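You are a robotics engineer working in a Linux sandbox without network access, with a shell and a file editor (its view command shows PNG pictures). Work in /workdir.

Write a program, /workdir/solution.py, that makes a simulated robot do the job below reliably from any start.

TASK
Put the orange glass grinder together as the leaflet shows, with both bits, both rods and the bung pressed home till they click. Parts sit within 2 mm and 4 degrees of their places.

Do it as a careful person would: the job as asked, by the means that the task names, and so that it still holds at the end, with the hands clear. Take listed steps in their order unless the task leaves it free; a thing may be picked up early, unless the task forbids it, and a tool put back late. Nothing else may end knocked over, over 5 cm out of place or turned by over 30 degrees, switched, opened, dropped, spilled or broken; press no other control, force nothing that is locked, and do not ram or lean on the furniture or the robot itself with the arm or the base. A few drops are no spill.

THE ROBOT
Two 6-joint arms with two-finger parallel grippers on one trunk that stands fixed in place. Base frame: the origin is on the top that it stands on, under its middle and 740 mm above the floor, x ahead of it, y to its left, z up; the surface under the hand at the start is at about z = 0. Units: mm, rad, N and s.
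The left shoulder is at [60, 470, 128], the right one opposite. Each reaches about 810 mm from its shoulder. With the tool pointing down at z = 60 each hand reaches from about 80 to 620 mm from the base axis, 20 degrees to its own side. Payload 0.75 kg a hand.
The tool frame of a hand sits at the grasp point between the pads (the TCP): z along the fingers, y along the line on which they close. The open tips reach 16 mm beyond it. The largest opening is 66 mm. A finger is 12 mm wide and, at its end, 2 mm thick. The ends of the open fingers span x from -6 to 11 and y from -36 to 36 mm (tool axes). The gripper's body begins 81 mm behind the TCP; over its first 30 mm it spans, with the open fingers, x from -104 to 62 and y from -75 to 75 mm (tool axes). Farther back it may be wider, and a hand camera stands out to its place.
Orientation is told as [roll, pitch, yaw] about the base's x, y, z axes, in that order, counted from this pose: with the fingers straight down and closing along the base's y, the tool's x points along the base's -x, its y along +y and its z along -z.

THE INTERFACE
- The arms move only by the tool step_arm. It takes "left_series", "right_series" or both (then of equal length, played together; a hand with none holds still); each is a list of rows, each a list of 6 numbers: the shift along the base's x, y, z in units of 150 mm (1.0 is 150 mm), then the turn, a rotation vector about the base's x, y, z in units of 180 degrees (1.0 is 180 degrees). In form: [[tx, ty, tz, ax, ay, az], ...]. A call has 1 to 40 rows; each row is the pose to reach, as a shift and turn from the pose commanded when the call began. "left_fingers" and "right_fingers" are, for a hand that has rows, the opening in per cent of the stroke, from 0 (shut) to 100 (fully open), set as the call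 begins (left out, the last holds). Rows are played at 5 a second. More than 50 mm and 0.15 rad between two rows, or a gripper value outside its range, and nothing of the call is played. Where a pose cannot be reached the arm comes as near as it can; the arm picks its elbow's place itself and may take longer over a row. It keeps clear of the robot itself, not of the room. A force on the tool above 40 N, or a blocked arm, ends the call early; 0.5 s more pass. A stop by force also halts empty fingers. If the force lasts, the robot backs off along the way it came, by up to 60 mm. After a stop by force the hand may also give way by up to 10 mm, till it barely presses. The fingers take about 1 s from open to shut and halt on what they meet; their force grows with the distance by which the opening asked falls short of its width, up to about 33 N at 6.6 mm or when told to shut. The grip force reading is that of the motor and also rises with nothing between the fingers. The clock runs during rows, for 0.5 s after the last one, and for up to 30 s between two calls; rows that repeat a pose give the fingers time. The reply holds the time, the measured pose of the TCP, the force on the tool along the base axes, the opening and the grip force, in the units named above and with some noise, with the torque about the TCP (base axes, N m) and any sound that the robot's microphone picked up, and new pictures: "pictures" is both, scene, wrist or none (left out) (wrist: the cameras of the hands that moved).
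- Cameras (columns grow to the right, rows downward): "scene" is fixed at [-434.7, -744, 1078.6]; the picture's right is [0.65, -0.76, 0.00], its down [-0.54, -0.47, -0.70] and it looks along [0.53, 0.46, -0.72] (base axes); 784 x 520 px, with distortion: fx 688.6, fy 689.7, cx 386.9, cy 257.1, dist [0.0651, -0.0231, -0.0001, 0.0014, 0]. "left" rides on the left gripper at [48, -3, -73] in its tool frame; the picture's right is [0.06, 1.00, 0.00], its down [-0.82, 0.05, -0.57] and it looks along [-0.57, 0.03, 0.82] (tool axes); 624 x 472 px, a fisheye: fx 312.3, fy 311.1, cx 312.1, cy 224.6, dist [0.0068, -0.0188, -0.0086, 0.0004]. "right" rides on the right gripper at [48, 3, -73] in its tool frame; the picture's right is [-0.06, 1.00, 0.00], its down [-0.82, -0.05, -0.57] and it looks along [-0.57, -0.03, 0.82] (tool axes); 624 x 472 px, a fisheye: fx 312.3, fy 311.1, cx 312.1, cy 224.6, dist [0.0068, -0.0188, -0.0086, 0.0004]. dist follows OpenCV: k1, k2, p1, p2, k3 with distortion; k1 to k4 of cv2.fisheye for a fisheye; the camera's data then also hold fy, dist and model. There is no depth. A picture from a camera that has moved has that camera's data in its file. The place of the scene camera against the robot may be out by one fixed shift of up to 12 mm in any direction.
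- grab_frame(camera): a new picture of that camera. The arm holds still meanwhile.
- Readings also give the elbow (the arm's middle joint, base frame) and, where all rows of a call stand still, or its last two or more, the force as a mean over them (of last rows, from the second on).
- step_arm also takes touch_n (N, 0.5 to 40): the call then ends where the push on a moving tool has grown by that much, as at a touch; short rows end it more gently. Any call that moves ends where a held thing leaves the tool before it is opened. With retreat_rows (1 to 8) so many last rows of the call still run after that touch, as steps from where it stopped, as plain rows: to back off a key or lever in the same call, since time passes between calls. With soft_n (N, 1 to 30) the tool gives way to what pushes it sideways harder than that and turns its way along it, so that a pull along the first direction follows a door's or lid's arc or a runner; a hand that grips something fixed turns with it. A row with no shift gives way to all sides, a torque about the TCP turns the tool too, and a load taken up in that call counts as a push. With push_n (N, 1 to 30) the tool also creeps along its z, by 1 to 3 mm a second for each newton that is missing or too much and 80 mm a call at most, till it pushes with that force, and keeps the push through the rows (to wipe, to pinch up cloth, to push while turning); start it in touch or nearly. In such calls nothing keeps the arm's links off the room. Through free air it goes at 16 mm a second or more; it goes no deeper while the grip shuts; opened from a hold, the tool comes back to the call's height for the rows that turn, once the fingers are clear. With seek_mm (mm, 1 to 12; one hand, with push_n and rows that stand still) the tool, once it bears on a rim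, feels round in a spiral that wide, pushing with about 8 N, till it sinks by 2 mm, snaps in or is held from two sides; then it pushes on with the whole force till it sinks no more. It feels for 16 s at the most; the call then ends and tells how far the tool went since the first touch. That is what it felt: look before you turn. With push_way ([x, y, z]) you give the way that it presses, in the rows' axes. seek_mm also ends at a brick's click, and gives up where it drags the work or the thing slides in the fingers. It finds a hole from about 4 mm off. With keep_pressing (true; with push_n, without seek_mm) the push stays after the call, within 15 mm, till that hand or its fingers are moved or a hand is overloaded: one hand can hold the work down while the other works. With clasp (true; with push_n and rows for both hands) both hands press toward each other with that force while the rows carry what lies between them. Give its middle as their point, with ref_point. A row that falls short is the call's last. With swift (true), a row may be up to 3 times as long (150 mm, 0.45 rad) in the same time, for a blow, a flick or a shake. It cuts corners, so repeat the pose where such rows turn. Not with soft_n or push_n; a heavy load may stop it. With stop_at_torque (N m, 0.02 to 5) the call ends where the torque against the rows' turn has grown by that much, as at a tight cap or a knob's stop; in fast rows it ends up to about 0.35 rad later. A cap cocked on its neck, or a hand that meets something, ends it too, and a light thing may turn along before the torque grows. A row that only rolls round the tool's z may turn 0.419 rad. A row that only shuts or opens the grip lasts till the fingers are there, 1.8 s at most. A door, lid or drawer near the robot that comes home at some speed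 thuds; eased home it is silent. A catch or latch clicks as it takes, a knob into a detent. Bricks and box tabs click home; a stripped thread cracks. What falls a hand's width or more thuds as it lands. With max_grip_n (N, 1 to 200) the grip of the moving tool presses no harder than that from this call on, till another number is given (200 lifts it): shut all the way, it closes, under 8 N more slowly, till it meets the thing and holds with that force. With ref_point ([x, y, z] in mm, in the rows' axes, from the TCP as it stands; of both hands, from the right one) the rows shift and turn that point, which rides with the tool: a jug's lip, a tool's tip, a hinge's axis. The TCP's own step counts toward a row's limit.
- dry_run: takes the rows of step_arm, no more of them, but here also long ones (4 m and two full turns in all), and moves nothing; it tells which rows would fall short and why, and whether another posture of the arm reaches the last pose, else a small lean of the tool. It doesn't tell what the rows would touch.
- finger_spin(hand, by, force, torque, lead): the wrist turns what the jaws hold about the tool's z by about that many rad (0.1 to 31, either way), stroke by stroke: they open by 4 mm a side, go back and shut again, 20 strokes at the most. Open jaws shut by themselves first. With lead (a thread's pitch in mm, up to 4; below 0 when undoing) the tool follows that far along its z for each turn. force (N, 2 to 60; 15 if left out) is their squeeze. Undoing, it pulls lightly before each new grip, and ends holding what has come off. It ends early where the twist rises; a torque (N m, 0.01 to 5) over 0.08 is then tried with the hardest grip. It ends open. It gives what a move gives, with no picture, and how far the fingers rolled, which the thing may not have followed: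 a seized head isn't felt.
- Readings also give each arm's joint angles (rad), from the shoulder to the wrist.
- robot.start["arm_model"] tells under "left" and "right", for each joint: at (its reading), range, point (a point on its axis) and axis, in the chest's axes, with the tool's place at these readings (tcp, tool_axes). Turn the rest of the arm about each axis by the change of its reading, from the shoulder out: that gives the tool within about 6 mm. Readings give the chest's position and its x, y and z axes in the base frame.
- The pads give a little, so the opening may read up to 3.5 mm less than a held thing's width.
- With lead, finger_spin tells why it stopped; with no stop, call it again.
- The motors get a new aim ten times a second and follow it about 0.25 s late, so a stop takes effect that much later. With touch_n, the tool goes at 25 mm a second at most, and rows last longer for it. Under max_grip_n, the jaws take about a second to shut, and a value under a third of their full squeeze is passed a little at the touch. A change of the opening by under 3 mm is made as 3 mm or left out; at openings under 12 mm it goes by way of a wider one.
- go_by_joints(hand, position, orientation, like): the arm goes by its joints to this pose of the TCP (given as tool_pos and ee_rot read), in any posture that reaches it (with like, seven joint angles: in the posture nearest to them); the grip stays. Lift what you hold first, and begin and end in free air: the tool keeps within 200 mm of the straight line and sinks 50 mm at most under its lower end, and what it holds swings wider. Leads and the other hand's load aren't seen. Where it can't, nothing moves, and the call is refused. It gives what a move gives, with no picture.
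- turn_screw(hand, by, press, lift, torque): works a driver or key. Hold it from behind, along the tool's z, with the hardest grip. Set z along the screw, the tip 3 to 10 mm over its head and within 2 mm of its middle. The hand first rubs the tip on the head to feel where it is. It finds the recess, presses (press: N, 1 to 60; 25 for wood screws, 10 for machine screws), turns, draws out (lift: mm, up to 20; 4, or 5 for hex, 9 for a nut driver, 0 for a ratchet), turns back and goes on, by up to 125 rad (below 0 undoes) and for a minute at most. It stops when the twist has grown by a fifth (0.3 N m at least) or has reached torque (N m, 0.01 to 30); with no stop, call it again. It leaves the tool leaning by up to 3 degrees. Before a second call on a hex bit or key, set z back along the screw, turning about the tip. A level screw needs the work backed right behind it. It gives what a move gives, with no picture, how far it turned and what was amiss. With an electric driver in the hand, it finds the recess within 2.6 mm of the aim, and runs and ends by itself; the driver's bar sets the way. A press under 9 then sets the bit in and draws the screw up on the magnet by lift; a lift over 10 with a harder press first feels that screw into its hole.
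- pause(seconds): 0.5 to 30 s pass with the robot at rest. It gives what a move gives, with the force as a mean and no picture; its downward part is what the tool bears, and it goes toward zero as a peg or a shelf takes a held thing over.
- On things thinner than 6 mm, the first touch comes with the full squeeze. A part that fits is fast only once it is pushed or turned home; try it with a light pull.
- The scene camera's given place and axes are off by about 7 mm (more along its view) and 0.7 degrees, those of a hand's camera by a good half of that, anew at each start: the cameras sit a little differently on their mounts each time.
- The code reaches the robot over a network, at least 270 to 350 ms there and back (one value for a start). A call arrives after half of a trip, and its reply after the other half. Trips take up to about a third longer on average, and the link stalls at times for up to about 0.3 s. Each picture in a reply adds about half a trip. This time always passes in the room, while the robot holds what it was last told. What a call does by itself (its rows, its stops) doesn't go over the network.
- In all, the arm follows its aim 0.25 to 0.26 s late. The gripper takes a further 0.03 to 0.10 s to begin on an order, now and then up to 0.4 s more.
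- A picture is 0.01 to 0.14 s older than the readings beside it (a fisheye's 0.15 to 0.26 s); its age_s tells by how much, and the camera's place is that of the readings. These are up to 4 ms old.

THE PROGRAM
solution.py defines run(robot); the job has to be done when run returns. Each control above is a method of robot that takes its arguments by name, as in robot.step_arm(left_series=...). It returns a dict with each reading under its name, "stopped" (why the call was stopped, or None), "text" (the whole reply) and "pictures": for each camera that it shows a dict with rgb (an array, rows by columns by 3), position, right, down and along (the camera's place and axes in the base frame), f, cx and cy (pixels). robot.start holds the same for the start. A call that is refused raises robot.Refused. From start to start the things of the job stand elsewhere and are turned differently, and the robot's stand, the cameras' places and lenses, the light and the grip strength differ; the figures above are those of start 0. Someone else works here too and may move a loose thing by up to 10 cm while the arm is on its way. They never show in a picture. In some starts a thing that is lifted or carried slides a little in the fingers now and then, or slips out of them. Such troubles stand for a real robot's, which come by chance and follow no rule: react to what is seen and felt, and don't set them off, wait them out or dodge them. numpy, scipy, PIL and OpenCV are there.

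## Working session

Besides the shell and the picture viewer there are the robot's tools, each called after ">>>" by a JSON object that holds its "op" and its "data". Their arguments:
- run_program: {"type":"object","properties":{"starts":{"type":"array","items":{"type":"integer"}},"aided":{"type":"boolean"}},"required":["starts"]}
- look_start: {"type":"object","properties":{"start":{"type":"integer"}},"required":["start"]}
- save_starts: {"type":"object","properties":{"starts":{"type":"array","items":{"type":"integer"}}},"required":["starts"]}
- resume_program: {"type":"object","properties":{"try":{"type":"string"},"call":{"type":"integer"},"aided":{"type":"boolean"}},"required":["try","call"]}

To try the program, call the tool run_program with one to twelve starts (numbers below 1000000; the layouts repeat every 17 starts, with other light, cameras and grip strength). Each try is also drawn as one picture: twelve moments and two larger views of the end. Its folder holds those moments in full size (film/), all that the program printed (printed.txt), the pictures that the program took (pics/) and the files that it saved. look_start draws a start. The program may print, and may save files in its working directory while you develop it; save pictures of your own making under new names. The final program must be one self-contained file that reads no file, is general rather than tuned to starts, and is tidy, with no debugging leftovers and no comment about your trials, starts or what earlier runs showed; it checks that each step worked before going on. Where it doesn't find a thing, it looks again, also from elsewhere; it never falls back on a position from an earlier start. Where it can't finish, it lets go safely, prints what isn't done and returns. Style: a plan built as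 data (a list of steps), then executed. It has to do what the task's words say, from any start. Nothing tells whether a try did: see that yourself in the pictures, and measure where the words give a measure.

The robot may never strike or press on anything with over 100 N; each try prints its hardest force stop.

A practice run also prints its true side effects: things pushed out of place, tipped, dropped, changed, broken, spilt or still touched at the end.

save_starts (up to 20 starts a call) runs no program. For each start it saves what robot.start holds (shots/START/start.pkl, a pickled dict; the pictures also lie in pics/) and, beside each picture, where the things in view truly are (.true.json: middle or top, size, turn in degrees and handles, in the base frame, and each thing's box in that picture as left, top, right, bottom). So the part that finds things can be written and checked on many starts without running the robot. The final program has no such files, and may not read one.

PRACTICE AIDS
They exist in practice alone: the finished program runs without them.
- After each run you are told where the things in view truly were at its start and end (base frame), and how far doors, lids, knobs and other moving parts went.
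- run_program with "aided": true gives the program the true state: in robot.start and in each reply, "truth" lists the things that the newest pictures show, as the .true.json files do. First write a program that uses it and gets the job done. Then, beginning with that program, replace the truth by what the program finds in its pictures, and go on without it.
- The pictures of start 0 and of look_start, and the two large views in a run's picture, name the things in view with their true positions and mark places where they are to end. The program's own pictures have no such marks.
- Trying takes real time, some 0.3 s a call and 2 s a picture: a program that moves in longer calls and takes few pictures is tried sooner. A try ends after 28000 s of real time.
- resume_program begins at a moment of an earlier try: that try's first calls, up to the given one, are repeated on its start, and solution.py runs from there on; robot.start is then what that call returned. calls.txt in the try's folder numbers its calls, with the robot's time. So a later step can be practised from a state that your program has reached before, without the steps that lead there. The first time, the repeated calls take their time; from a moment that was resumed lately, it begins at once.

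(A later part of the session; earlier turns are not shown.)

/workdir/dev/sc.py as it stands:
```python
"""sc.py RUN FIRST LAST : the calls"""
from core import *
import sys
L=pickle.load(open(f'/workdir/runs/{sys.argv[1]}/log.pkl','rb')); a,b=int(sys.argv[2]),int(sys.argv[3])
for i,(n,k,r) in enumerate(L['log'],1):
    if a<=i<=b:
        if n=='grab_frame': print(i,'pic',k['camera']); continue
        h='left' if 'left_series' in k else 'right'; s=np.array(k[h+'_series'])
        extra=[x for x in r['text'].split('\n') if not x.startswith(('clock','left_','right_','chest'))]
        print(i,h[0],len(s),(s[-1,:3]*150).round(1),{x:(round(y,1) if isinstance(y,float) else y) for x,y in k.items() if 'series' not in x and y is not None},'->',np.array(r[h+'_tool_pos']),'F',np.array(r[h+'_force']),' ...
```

>>> {"op": "run_program", "data": {"starts": [0,2], "aided": true}}

```text
start 0: the program ran to its end; ended at 226 s after 93 calls; force stops 0; side effects: none; picture: runs/010_start0/film.png
truly, at the start (base frame, mm): grinder motor base middle [259.0, -94.0, 63.0], turned -96.0 degrees; grinder water pan middle [176.0, 179.0, 13.0], turned 2.0 degrees; grinder work grid middle [166.0, -284.0, 12.0], turned 79.0 degrees; wick sponge middle [285.0, -490.0, 23.0], turned 141.0 degrees; splash shield middle [429.0, 251.0, 69.0], turned -90.0 degrees; large grinding bit middle [225.0, -410.0, 11.0], turned 141.0 degrees; small grinding bit middle [273.0, -271.0, 15.0], turned -64.0 degrees; filler bung middle [366.0, -235.0, 10.0], turned -137.0 degrees; shield rod middle [430.0, 131.0, 42.0], turned -90.0 degrees; shield rod middle [430.0, 81.0, 42.0], turned -90.0 degrees; grinder leaflet middle [548.0, -292.0, 133.0], turned -95.0 degrees; draining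 stand middle [429.0, 171.0, 16.0], turned -90.0 degrees
truly, at the end (base frame, mm): grinder motor base middle [259.0, -94.0, 63.0], turned -96.0 degrees; grinder water pan middle [244.0, -92.0, 85.0], turned -96.0 degrees; grinder work grid middle [166.0, -284.0, 12.0], turned 79.0 degrees; wick sponge middle [285.0, -490.0, 23.0], turned 141.0 degrees; splash shield middle [429.0, 251.0, 69.0], turned -90.0 degrees; large grinding bit middle [225.0, -410.0, 11.0], turned 141.0 degrees; small grinding bit middle [273.0, -271.0, 15.0], turned -64.0 degrees; filler bung middle [366.0, -235.0, 10.0], turned -137.0 degrees; shield rod middle [430.0, 131.0, 42.0], turned -90.0 degrees; shield rod middle [430.0, 81.0, 42.0], turned -90.0 degrees; grinder leaflet middle [548.0, -292.0, 133.0], turned -95.0 degrees; draining stand middle [429.0, 171.0, 16.0], turned -90.0 degrees
[36] pan left 0.19 tilt 15 False
[90]    down True [1.95 1.29 0.58] [-1.9  8.8 -4.6]
[93]    after ['grid', 'pan'] [1.95 1.56 0.59]
[93] TROUBLE grid no way to take hold of it

start 2: the program ran to its end; ended at 159 s after 74 calls; force stops 0; side effects: none; picture: runs/010_start2/film.png
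truly, at the start (base frame, mm): grinder motor base middle [194.0, -37.0, 63.0], turned -91.0 degrees; grinder water pan middle [144.0, 277.0, 13.0], turned -91.0 degrees; grinder work grid middle [139.0, -283.0, 12.0], turned -20.0 degrees; wick sponge middle [283.0, -161.0, 23.0], turned -172.0 degrees; splash shield middle [343.0, 319.0, 69.0], turned -84.0 degrees; large grinding bit middle [381.0, -130.0, 11.0], turned -25.0 degrees; small grinding bit middle [313.0, -421.0, 15.0], turned 36.0 degrees; filler bung middle [99.0, 83.0, 10.0], turned 7.0 degrees; shield rod middle [356.0, 200.0, 42.0], turned -84.0 degrees; shield rod middle [361.0, 150.0, 42.0], turned -84.0 degrees; draining stand middle [352.0, 240.0, 16.0], turned -84.0 degrees; grinder leaflet middle [550.0, -119.0, 133.0], turned -93.0 degrees
truly, at the end (base frame, mm): grinder motor base middle [194.0, -37.0, 63.0], turned -91.0 degrees; grinder water pan middle [179.0, -36.0, 85.0], turned -91.0 degrees; grinder work grid middle [139.0, -283.0, 12.0], turned -20.0 degrees; wick sponge middle [283.0, -161.0, 23.0], turned -172.0 degrees; splash shield middle [343.0, 319.0, 69.0], turned -84.0 degrees; large grinding bit middle [381.0, -130.0, 11.0], turned -25.0 degrees; small grinding bit middle [313.0, -421.0, 15.0], turned 36.0 degrees; filler bung middle [99.0, 83.0, 10.0], turned 7.0 degrees; shield rod middle [356.0, 200.0, 42.0], turned -84.0 degrees; shield rod middle [361.0, 150.0, 42.0], turned -84.0 degrees; grinder leaflet middle [550.0, -119.0, 133.0], turned -93.0 degrees; draining stand middle [352.0, 240.0, 16.0], turned -84.0 degrees
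[12] pan left 0.05 tilt 8 False
[71]    down False [0.97 1.86 0.57] [-0.9  2.7  1.8]
[74]    after ['base', 'pan'] [0.71 0.17 0.59]
[74] TROUBLE grid no way to take hold of it
```

```bash
cd /workdir/dev && export OMP_NUM_THREADS=1 && python sv.py 010_start0 34 100 0.75; python sc.py 010_start0 36 100
```

```text
36 l stand 0.85 0.99 s122 x0 | pan 0.76 0.96 s392 x5 |
40 l pan 0.75 0.93 s221 x8 |
47 l pan 0.80 0.93 s202 x2 |
49 l pan 0.72 0.92 s168 x3 |
58 l base 0.58 0.74 s49 x3 | pan 0.70 0.88 s147 x1 |
62 l pan 0.70 0.88 s135 x1 |
69 l pan 0.69 0.88 s137 x0 |
75 l pan 0.68 0.88 s137 x0 |
82 l pan 0.63 0.91 s121 x1 |
89 l pan 0.67 0.90 s133 x3 |
93 l grid 0.82 0.89 s81 x1 | pan 0.76 0.93 s218 x8 |
36 pic left
37 l 9 [ 75.3 -69.4 -42.4] {'left_fingers': 42.0} -> [179.6 113.8  96.7] F [-3.3  8.9 -0.4] w 28.0 0.1 left joints allow a turn about the tool's z of: [4.538, -1.396]
38 l 7 [ -1.    6.3 -29. ] {} -> [179.7 117.4  72.2] F [ 0.4 -1.7  5. ] w 28.0 0.1 left joints allow a turn about the tool's z of: [4.538, -1.396]
39 l 3 [ 1.1 -7.6  3.1] {} -> [179.5 113.3  71.7] F [-2.1  4.   1.6] w 28.0 0.0 left joints allow a turn about the tool's z of: [4.538, -1.396]
40 pic left
41 l 2 [0. 0. 0.] {'left_fingers': 26.9} -> [179.9 113.2  71.7] F [-2.4  8.4  0. ] w 17.8 0.0 left joints allow a turn about the tool's z of: [4.538, -1.396]
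42 l 6 [ -2.    6.3 -26.2] {} -> [178.3 115.   49.5] F [ 0.6 -1.9  3.4] w 17.8 0.0 left joints allow a turn about the tool's z of: [4.712, -1.396]
43 l 3 [ 3.9  0.8 -0.7] {} -> [181.3 116.7  47.4] F [-0.1 -2.3  3.7] w 17.8 0.0 left joints allow a turn about the tool's z of: [4.712, -1.396]
44 l 3 [-0.9 -4.9  4.5] {} -> [179.3 115.7  47.5] F [-2.3  7.1 -0.2] w 17.8 0.1 left joints allow a turn about the tool's z of: [4.712, -1.396]
45 l 3 [ 1.7 -3.  13.5] {} -> [180.5 114.3  50. ] F [-0.1  1.1 -6.9] w 17.8 0.1 left joints allow a turn about the tool's z of: [4.712, -1.396]
46 l 3 [ -4.2   6.4 -17.9] {} -> [180.2 115.3  48. ] F [ 0.3 -1.2  5.1] w 17.8 0.1 left joints allow a turn about the tool's z of: [4.712, -1.396]
47 pic left
48 l 6 [  0.1  -0.2 -21. ] {} -> [180.5 115.1  26.8] F [ 0.6 -1.3  3.9] w 17.8 0.0 left joints allow a turn about the tool's z of: [4.712, -1.396]
49 pic left
50 l 3 [ 1.  -4.2  3.5] {} -> [180.  113.7  26.9] F [-2.2  8.7  0.4] w 17.8 0.0 left joints allow a turn about the tool's z of: [4.712, -1.396]
51 l 3 [0.2 2.1 9.7] {} -> [179.7 114.7  27.5] F [ 2.8 -8.  -5.1] w 17.8 0.0 left joints allow a turn about the tool's z of: [4.712, -1.222]
52 l 3 [ 2.8 -0.5 -0.7] {} -> [181.5 114.8  26.7] F [  1.6 -10.4  -2.5] w 17.8 0.1 left joints allow a turn about the tool's z of: [4.712, -1.396]
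53 l 3 [-3.4 -1.1 -9.7] {} -> [179.4 114.9  26.3] F [-0.5  8.1  0.2] w 17.8 0.1 left joints allow a turn about the tool's z of: [4.712, -1.396]
54 l 3 [3.2 0.5 0.7] {} -> [180.9 115.1  27.2] F [-1.9  8.7  0.2] w 17.8 0.1 left joints allow a turn about the tool's z of: [4.712, -1.396]
55 l 3 [-2.6  3.2 -3.1] {} -> [181.  116.1  26.2] F [ 0.9 -3.2  3.8] w 17.8 0.0 left joints allow a turn about the tool's z of: [4.712, -1.396]
56 l 8 [0. 0. 0.] {'max_grip_n': 200, 'left_fingers': 0.0} -> [180.7 117.   25.9] F [-0.1  5.   2.1] w 2.4 33.0 left joints allow a turn about the tool's z of: [4.712, -1.396]
57 l 15 [ 1.7 -3.1 86.1] {} -> [181.2 116.4  95.7] F [-0.4  0.4 -8. ] w 2.4 32.9 left joints allow a turn about the tool's z of: [4.538, -1.396]
58 pic left
59 l 34 [   0.  -201.8   57.9] {} -> [180.4 -87.8 164. ] F [-3.   8.4 -1.6] w 2.4 33.4 left joints allow a turn about the tool's z of: [2.618, -3.316]
60 l 4 [-2.7  5.5 21.4] {} -> [179.6 -85.8 161.1] F [  4.6 -16.2   0.1] w 2.4 32.5 left joints allow a turn about the tool's z of: [2.618, -3.316]
61 l 4 [ 3.   0.9 11. ] {} -> [181.2 -84.5 168.7] F [ 1.   0.2 -7. ] w 2.4 32.9 left joints allow a turn about the tool's z of: [2.618, -3.316]
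62 pic left
63 l 5 [ -3.1  -0.4 -16. ] {} -> [179.9 -83.3 157. ] F [  4.5 -19.1   2.5] w 2.4 33.1 left joints allow a turn about the tool's z of: [2.618, -3.316]
64 l 3 [  0.5  -2.6 -20.3] {} -> [179.8 -83.2 157. ] F [-2.7 13.1 -5.2] w 2.4 32.9 left joints allow a turn about the tool's z of: [2.618, -3.316]
65 l 3 [ 0.2 -1.4 -2.9] {} -> [179.6 -83.5 155.4] F [-2.7 13.1 -4.5] w 2.4 33.0 left joints allow a turn about the tool's z of: [2.618, -3.316]
66 l 3 [ 0.4 -1.1 -1.2] {} -> [180.6 -86.9 153.5] F [-3.6 16.9 -6.2] w 2.4 33.1 left joints allow a turn about the tool's z of: [2.618, -3.316]
67 l 3 [-1.1  4.5 20.2] {} -> [180.8 -85.5 152.8] F [  4.8 -21.4   1.8] w 2.4 33.1 left joints allow a turn about the tool's z of: [2.618, -3.316]
68 l 3 [1.1 1.3 1.4] {} -> [180.4 -85.2 154.3] F [  4.8 -20.9   2.4] w 2.4 33.1 left joints allow a turn about the tool's z of: [2.618, -3.316]
69 pic left
70 l 8 [ -1.7   0.1 -57.2] {} -> [180.3 -82.4 118.9] F [ 1.8 -7.3  2.1] w 2.4 32.8 left joints allow a turn about the tool's z of: [2.618, -3.316]
71 l 3 [ 0.1 -4.9  9.9] {} -> [180.5 -84.7 127.8] F [-3.9 16.1 -5.1] w 2.4 32.6 left joints allow a turn about the tool's z of: [2.618, -3.316]
72 l 3 [-1.1  2.1 -8.4] {} -> [180.  -85.1 125.6] F [ 1.5 -1.8  2.9] w 2.4 33.2 left joints allow a turn about the tool's z of: [2.618, -3.316]
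73 l 3 [ 0.3  0.2 23.6] {} -> [178.5 -85.4 123.9] F [ 2.9 -9.6 -3. ] w 2.4 32.7 left joints allow a turn about the tool's z of: [2.618, -3.316]
74 l 3 [ 3.1  1.1 -0.7] {} -> [180.  -85.1 124.3] F [ 1.5 -8.7 -2.1] w 2.4 33.0 left joints allow a turn about the tool's z of: [2.618, -3.316]
75 pic left
76 l 6 [ -2.4   0.6 -44.3] {} -> [180.2 -83.5 101.5] F [ 1.2 -3.8  4.4] w 2.4 33.1 left joints allow a turn about the tool's z of: [2.618, -3.316]
77 l 3 [ 0.2 -3.6  8.4] {} -> [179.5 -84.2 102.9] F [-3.3 15.4 -5.3] w 2.4 32.8 left joints allow a turn about the tool's z of: [2.618, -3.316]
78 l 3 [ 1.  -1.4 29.5] {} -> [180.5 -87.9 114.7] F [-2.   9.3 -7.4] w 2.4 32.7 left joints allow a turn about the tool's z of: [2.618, -3.316]
79 l 4 [ -1.    5.3 -14.5] {} -> [180.  -82.6 100. ] F [  5.2 -18.3  -0.4] w 2.4 33.1 left joints allow a turn about the tool's z of: [2.618, -3.316]
80 l 4 [ -0.1  -1.7 -18.5] {} -> [179.6 -83.  102.1] F [-3.5 15.3 -3.3] w 2.4 33.1 left joints allow a turn about the tool's z of: [2.618, -3.316]
81 l 3 [ 0.8 -3.2 30.4] {} -> [179.7 -84.8 104.1] F [ 1.1 -4.3 -5.4] w 2.4 33.2 left joints allow a turn about the tool's z of: [2.618, -3.316]
82 pic left
83 l 3 [-1.5  0.7  0.3] {} -> [179.6 -85.3 108.2] F [ 0.6 -1.1 -6.2] w 2.4 33.0 left joints allow a turn about the tool's z of: [2.618, -3.316]
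84 l 3 [ -0.2   1.8 -28.4] {} -> [179.2 -84.2 104.9] F [ 1.5 -5.2  2.4] w 2.4 33.4 left joints allow a turn about the tool's z of: [2.618, -3.316]
85 l 3 [ 2.7 -1.5  2.9] {} -> [179.8 -85.1 106.6] F [-4.6 16.8 -4.3] w 2.4 33.0 left joints allow a turn about the tool's z of: [2.618, -3.316]
86 l 3 [-0.4 -0.3 24.3] {} -> [180.  -85.8 107.4] F [  3.9 -13.9  -1.1] w 2.4 33.0 left joints allow a turn about the tool's z of: [2.618, -3.316]
87 l 3 [-0.2  0.9 -1.3] {} -> [180.  -85.8 107.6] F [  5.4 -17.6  -0.7] w 2.4 32.9 left joints allow a turn about the tool's z of: [2.618, -3.316]
88 l 3 [ -0.3   2.8 -28.5] {} -> [179.7 -85.  106.7] F [-0.6  2.2  1.7] w 2.4 33.1 left joints allow a turn about the tool's z of: [2.618, -3.316]
89 pic left
90 l 7 [ -1.2  -0.9 -11.4] {'touch_n': 9} -> [179.7 -83.   98.6] F [-1.9  8.8 -4.6] w 2.4 32.7 left joints allow a turn about the tool's z of: [2.618, -3.316] stopped in row 5 (left hand): the force on the tool changed by as much as was asked; the commanded pose now lies on the row's line, as far along as the tool got
91 l 6 [0. 0. 0.] {'left_fingers': 26.9} -> [180.1 -82.2 101.5] F [-2.7 10.7 -3.1] w 17.1 0.1 left joints allow a turn about the tool's z of: [2.618, -3.316]
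92 l 8 [ 1.5  1.7 61.9] {} -> [181.  -82.5 146.6] F [ 1.1 -1.9 -3.7] w 17.1 0.1 left joints allow a turn about the tool's z of: [2.618, -3.316]
93 pic left
```

View /workdir/tmp/a.png

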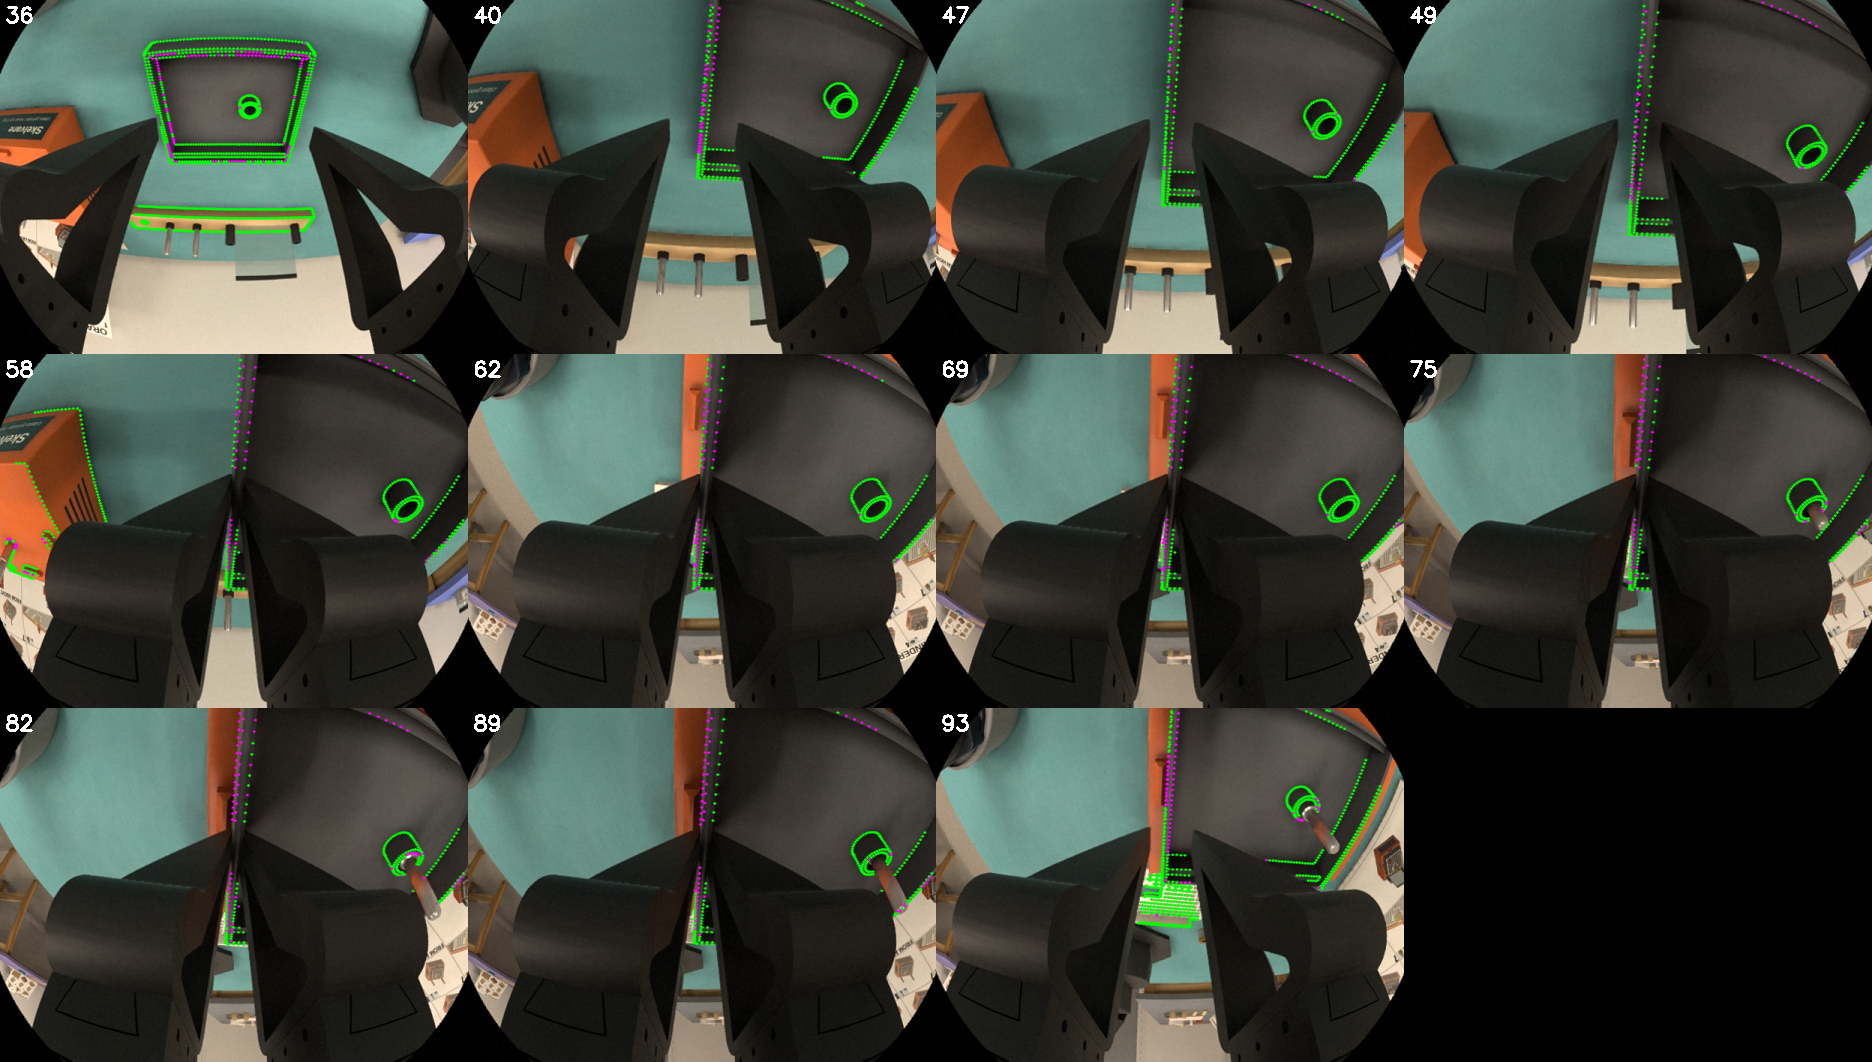

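```bash
cd /workdir/dev && wc -l p??_*.py x_*.py *.py | tail -40 && cat p00_head.py p10_shape.py
```

```text
    26 e3.py
    28 e4.py
    18 e5.py
    24 e6.py
    24 fake.py
    24 fing0.py
    15 fing1.py
    52 fing2.py
    15 fing3.py
    52 kcal.py
    34 kcal2.py
    28 kin.py
    32 lib0.py
    35 meas0.py
    88 meas1.py
    82 meas2.py
    70 p00_head.py
   151 p10_shape.py
   174 p15_parts.py
   259 p20_picture.py
    42 p30_hand.py
   129 p40_arm.py
   117 p50_belief.py
   201 p55_view.py
    93 p60_room.py
   173 p70_rig.py
    91 p75_grips.py
   128 p80_job.py
    28 replay0.py
    34 replay1.py
    27 replay2.py
    10 sc.py
    18 sv.py
    17 t1.py
    17 t2.py
    14 t3.py
    13 view.py
    33 x_log.py
    52 x_rig.py
  4366 total
import collections
import functools
import itertools

import cv2
import numpy as np
from scipy.ndimage import gaussian_filter1d
from scipy.spatial.transform import Rotation

DEG = np.pi / 180
EX, EY, EZ = np.eye(3)


# ------------------------------------------------------------------ geometry

def turn(vector):
    """Rotation matrix of a rotation vector."""
    return cv2.Rodrigues(np.asarray(vector, float))[0]


def frame(position=(0, 0, 0), rotation=None):
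    T = np.eye(4)
    T[:3, 3] = position
    if rotation is not None:
        T[:3, :3] = rotation
    return T


def inverse(T):
    return frame(-T[:3, :3].T @ T[:3, 3], T[:3, :3].T)


def apply(T, points):
    return np.asarray(points, float) @ T[:3, :3].T + T[:3, 3]


def nudge(T, d):
    """T shifted by d[:3] and turned by d[3:], both in its own axes."""
    return T @ frame(d[:3], turn(d[3:]))


def offset(A, B):
    """The d for which nudge(A, d) is B."""
    T = inverse(A) @ B
    return np.r_[T[:3, 3], Rotation.from_matrix(T[:3, :3]).as_rotvec()]


def skew(v):
    return np.array([[0, -v[2], v[1]], [v[2], 0, -v[0]], [-v[1], v[0], 0.0]])


def riding(T):
    """Matrix that turns a nudge of a frame into the nudge of a frame riding on it at T."""
    R = T[:3, :3].T
    return np.block([[R, -R @ skew(T[:3, 3])], [np.zeros((3, 3)), R]])


def unit(v):
    v = np.asarray(v, float)
    return v / np.maximum(np.linalg.norm(v, axis=-1, keepdims=True), 1e-12)


def angle_between(a, b):
    return float(np.arccos(np.clip(unit(a) @ unit(b), -1, 1)))


def spread(*sigmas):
    """Covariance of a pose from three sigmas in mm and three in degrees."""
    return np.diag(np.square(np.array(sigmas) * [1, 1, 1, DEG, DEG, DEG]))


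# ------------------------------------------------------------------ shapes

# Colours of lit tops, by what factors they may look darker or lighter, and how much their tint varies.
COLOURS = dict(table=(75, 114, 110, 0.4, 1.5, 1), orange=(166, 90, 52, 0.35, 1.5, 1), white=(160, 160, 145, 0.48, 1.8, 1),
               black=(52, 53, 50, 0.0, 1.55, 1), grey=(100, 100, 90, 0.5, 2.5, 1), grit=(85, 90, 78, 0.4, 2.5, 1.1),
               red=(124, 36, 29, 0.3, 1.7, 1.6), yellow=(161, 145, 47, 0.35, 1.6, 1.1), brass=(130, 103, 38, 0.45, 2, 1.6),
               olive=(52, 60, 22, 0.5, 2.6, 1.6), steel=(85, 90, 82, 0.4, 2.2, 1.2), wood=(136, 116, 82, 0.45, 1.6, 1),
               hole=(21, 20, 12, 0.0, 2.5, 2.5))
NAMES, DARK = list(COLOURS), 15.0
TONES = np.log(np.array([c[:3] for c in COLOURS.values()]) + DARK)


class Shape:
    """A rigid thing made of boxes and upright cylinders, with sample points on its edges."""

    def __init__(self, pitch):
        self.pitch = pitch
        self.boxes, self.posts, self.limbs, self.panes = [], [], [], []
        self.points, self.tangents, self.inward = np.zeros((3, 0, 3))
        self.trust = np.zeros(0)

    def edge(self, points, tangents, trust, inward=(0, 0, 0)):
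        self.points = np.vstack([self.points, points])
        self.tangents = np.vstack([self.tangents, np.broadcast_to(tangents, points.shape)])
        self.inward = np.vstack([self.inward, np.broadcast_to(inward, points.shape)])
        self.trust = np.r_[self.trust, np.broadcast_to(trust, len(points))]

    def stations(self, length):
        n = max(1, int(length / self.pitch + 0.43))
        return (np.arange(n) + 0.5) / n

    def line(self, a, b, trust=1.0):
        a, b = np.array(a, float), np.array(b, float)
        self.edge(a + np.outer(self.stations(np.linalg.norm(b - a)), b - a), unit(b - a), trust)

    def ring(self, x, y, z, r, trust=1.0):
        a = 2 * np.pi * self.stations(2 * np.pi * r * max(1, self.pitch / 1.5))
        c, s = np.cos(a), np.sin(a)
        self.edge(np.c_[x + r * c, y + r * s, z + 0 * a], np.c_[-s, c, 0 * a], trust)

    def box(self, xs, ys, zs, colour, trust=1.0, foot=0.0):
        xs, ys = sorted(xs), sorted(ys)
        self.boxes.append(np.r_[xs[0], ys[0], zs[0], xs[1], ys[1], zs[1], NAMES.index(colour)])
        corners = [(xs[0], ys[0]), (xs[1], ys[0]), (xs[1], ys[1]), (xs[0], ys[1])]
        for a, b in zip(corners, corners[1:] + corners[:1]):
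            if trust:
                self.line(a + (zs[1],), b + (zs[1],), trust)
                self.line(a + (zs[0],), a + (zs[1],), trust)
            if foot:
                self.line(a + (zs[0],), b + (zs[0],), foot)

    def post(self, x, y, r, zs, colour, trust=1.0, foot=0.0, side=None):
        self.posts.append(np.r_[x, y, r, zs, NAMES.index(colour)])
        side = trust if side is None else side
        if trust:
            self.ring(x, y, zs[1], r, trust)
        if foot:
            self.ring(x, y, zs[0], r, foot)
        if side:
            for s in self.stations((zs[1] - zs[0]) * max(1, self.pitch / 1.5)):
                self.limbs.append((x, y, zs[0] + s * (zs[1] - zs[0]), r, side))

    def hole(self, x, y, r, z, colour="hole", trust=1.0):
        self.post(x, y, r, (z - 0.3, z + 0.01), colour, trust, side=0)

    def spot(self, x, y, z, half, trust):
        """A dark square printed on a light top."""
        for way in (EX, EY, -EX, -EY):
            self.edge(np.array([[x, y, z]]) + half * way, np.cross(EZ, way), trust, -way)

    def take_in(self, other, shift):
        """Adds another shape, shifted."""
        x, y, z = shift
        self.boxes += [b + [x, y, z, x, y, z, 0] for b in other.boxes]
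        self.posts += [p + [x, y, 0, z, z, 0] for p in other.posts]
        self.limbs += [np.add(limb, [x, y, z, 0, 0]) for limb in other.limbs]
        self.edge(other.points + shift, other.tangents, other.trust, other.inward)

    def samples(self, eye):
        """Edge points as seen from eye: places, tangents, the way into printed squares, weights."""
        points, tangents, inward, trust = [self.points], [self.tangents], [self.inward], [self.trust]
        if self.limbs:
            limbs = np.array(self.limbs)
            to_eye = eye[:2] - limbs[:, :2]
            ratio = limbs[:, 3] / np.maximum(np.linalg.norm(to_eye, axis=1), 1e-6)
            for sign in (1, -1):
                a = np.arctan2(to_eye[:, 1], to_eye[:, 0]) + sign * np.arccos(np.minimum(ratio, 1))
                points.append(limbs[:, :3] + limbs[:, 3:4] * np.c_[np.cos(a), np.sin(a), 0 * a])
                tangents.append(np.tile(EZ, (len(a), 1)))
                inward.append(np.zeros((len(a), 3)))
                trust.append(limbs[:, 4] * (ratio < 0.6))
        return [np.concatenate(v) for v in (points, tangents, inward, trust)]

    def bounds(self):
        """The lowest and the highest corner of a box round the thing."""
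        corners = [b[i:i + 3] for b in self.boxes + self.panes for i in (0, 3)]
        corners += [np.r_[p[:2] + sign * p[2], p[4 if sign > 0 else 3]] for p in self.posts for sign in (-1, 1)]
        return np.min(corners or self.points, 0), np.max(corners or self.points, 0)

    def distance(self, points):
        """How far the points lie outside the thing."""
        best = np.full(len(points), np.inf)
        gaps = [np.maximum(b[:3] - points, points - b[3:6]) for b in self.boxes + self.panes]
        gaps += [np.c_[np.hypot(*(points[:, :2] - p[:2]).T) - p[2], np.maximum(p[3] - points[:, 2], points[:, 2] - p[4])]
                 for p in self.posts]
        for gap in gaps:
            best = np.minimum(best, np.linalg.norm(np.maximum(gap, 0), axis=1) + np.minimum(gap.max(1), 0))
        return best

    def cast(self, eye, rays, shrink=0.0):
        """First hits of rays from eye: distances, normals, colour numbers."""
        n = len(rays)
        rays = np.where(np.abs(rays) < 1e-9, 1e-9, rays)
        best, normal, colour = np.full(n, np.inf), np.zeros((n, 3)), np.zeros(n, int)
        for b in self.boxes:
            t0, t1 = (b[:3] + shrink - eye) / rays, (b[3:6] - shrink - eye) / rays
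            near = np.minimum(t0, t1)
            t = near.max(1)
            hit = (t < np.maximum(t0, t1).min(1)) & (t > 0) & (t < best)
            best[hit], colour[hit] = t[hit], b[6]
            normal[hit] = -np.sign(rays[hit]) * (near[hit] == t[hit, None])
        flat = np.sum(rays[:, :2] ** 2, 1)
        for p in self.posts:
            o = eye[:2] - p[:2]
            mid = -(rays[:, :2] @ o) / flat
            square = mid ** 2 - (o @ o - (p[2] - shrink) ** 2) / flat
            half = np.sqrt(np.maximum(square, 0))
            t0, t1 = (p[3] + shrink - eye[2]) / rays[:, 2], (p[4] - shrink - eye[2]) / rays[:, 2]
            t = np.maximum(mid - half, np.minimum(t0, t1))
            hit = (square > 0) & (t < np.minimum(mid + half, np.maximum(t0, t1))) & (t > 0) & (t < best)
            best[hit], colour[hit] = t[hit], p[5]
            wall = np.c_[(o + t[hit, None] * rays[hit, :2]) / p[2], np.zeros(hit.sum())]
            normal[hit] = np.where((t == mid - half)[hit, None], wall, -np.sign(rays[hit, 2:]) * EZ)
        return best, normal, colour


def cast_all(bodies, rays, shrink=0.0):
    """First hits of camera rays on (shape, pose in the camera) pairs; a miss has the table's colour."""
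    n = len(rays)
    best, normal, colour = np.full(n, np.inf), np.zeros((n, 3)), np.zeros(n, int)
    for shape, T in bodies:
        low, high = shape.bounds
        middle = apply(T, (low + high) / 2)
        near = np.flatnonzero(middle @ middle - np.maximum(rays @ middle, 0) ** 2 < np.sum((high - low + 2 - 2 * shrink) ** 2) / 4)
        if len(near):
            t, normals, colours = shape.cast(inverse(T)[:3, 3], rays[near] @ T[:3, :3], shrink)
            hit = t < best[near]
            best[near[hit]], normal[near[hit]], colour[near[hit]] = t[hit], normals[hit] @ T[:3, :3].T, colours[hit]
    return best, normal, colour
```

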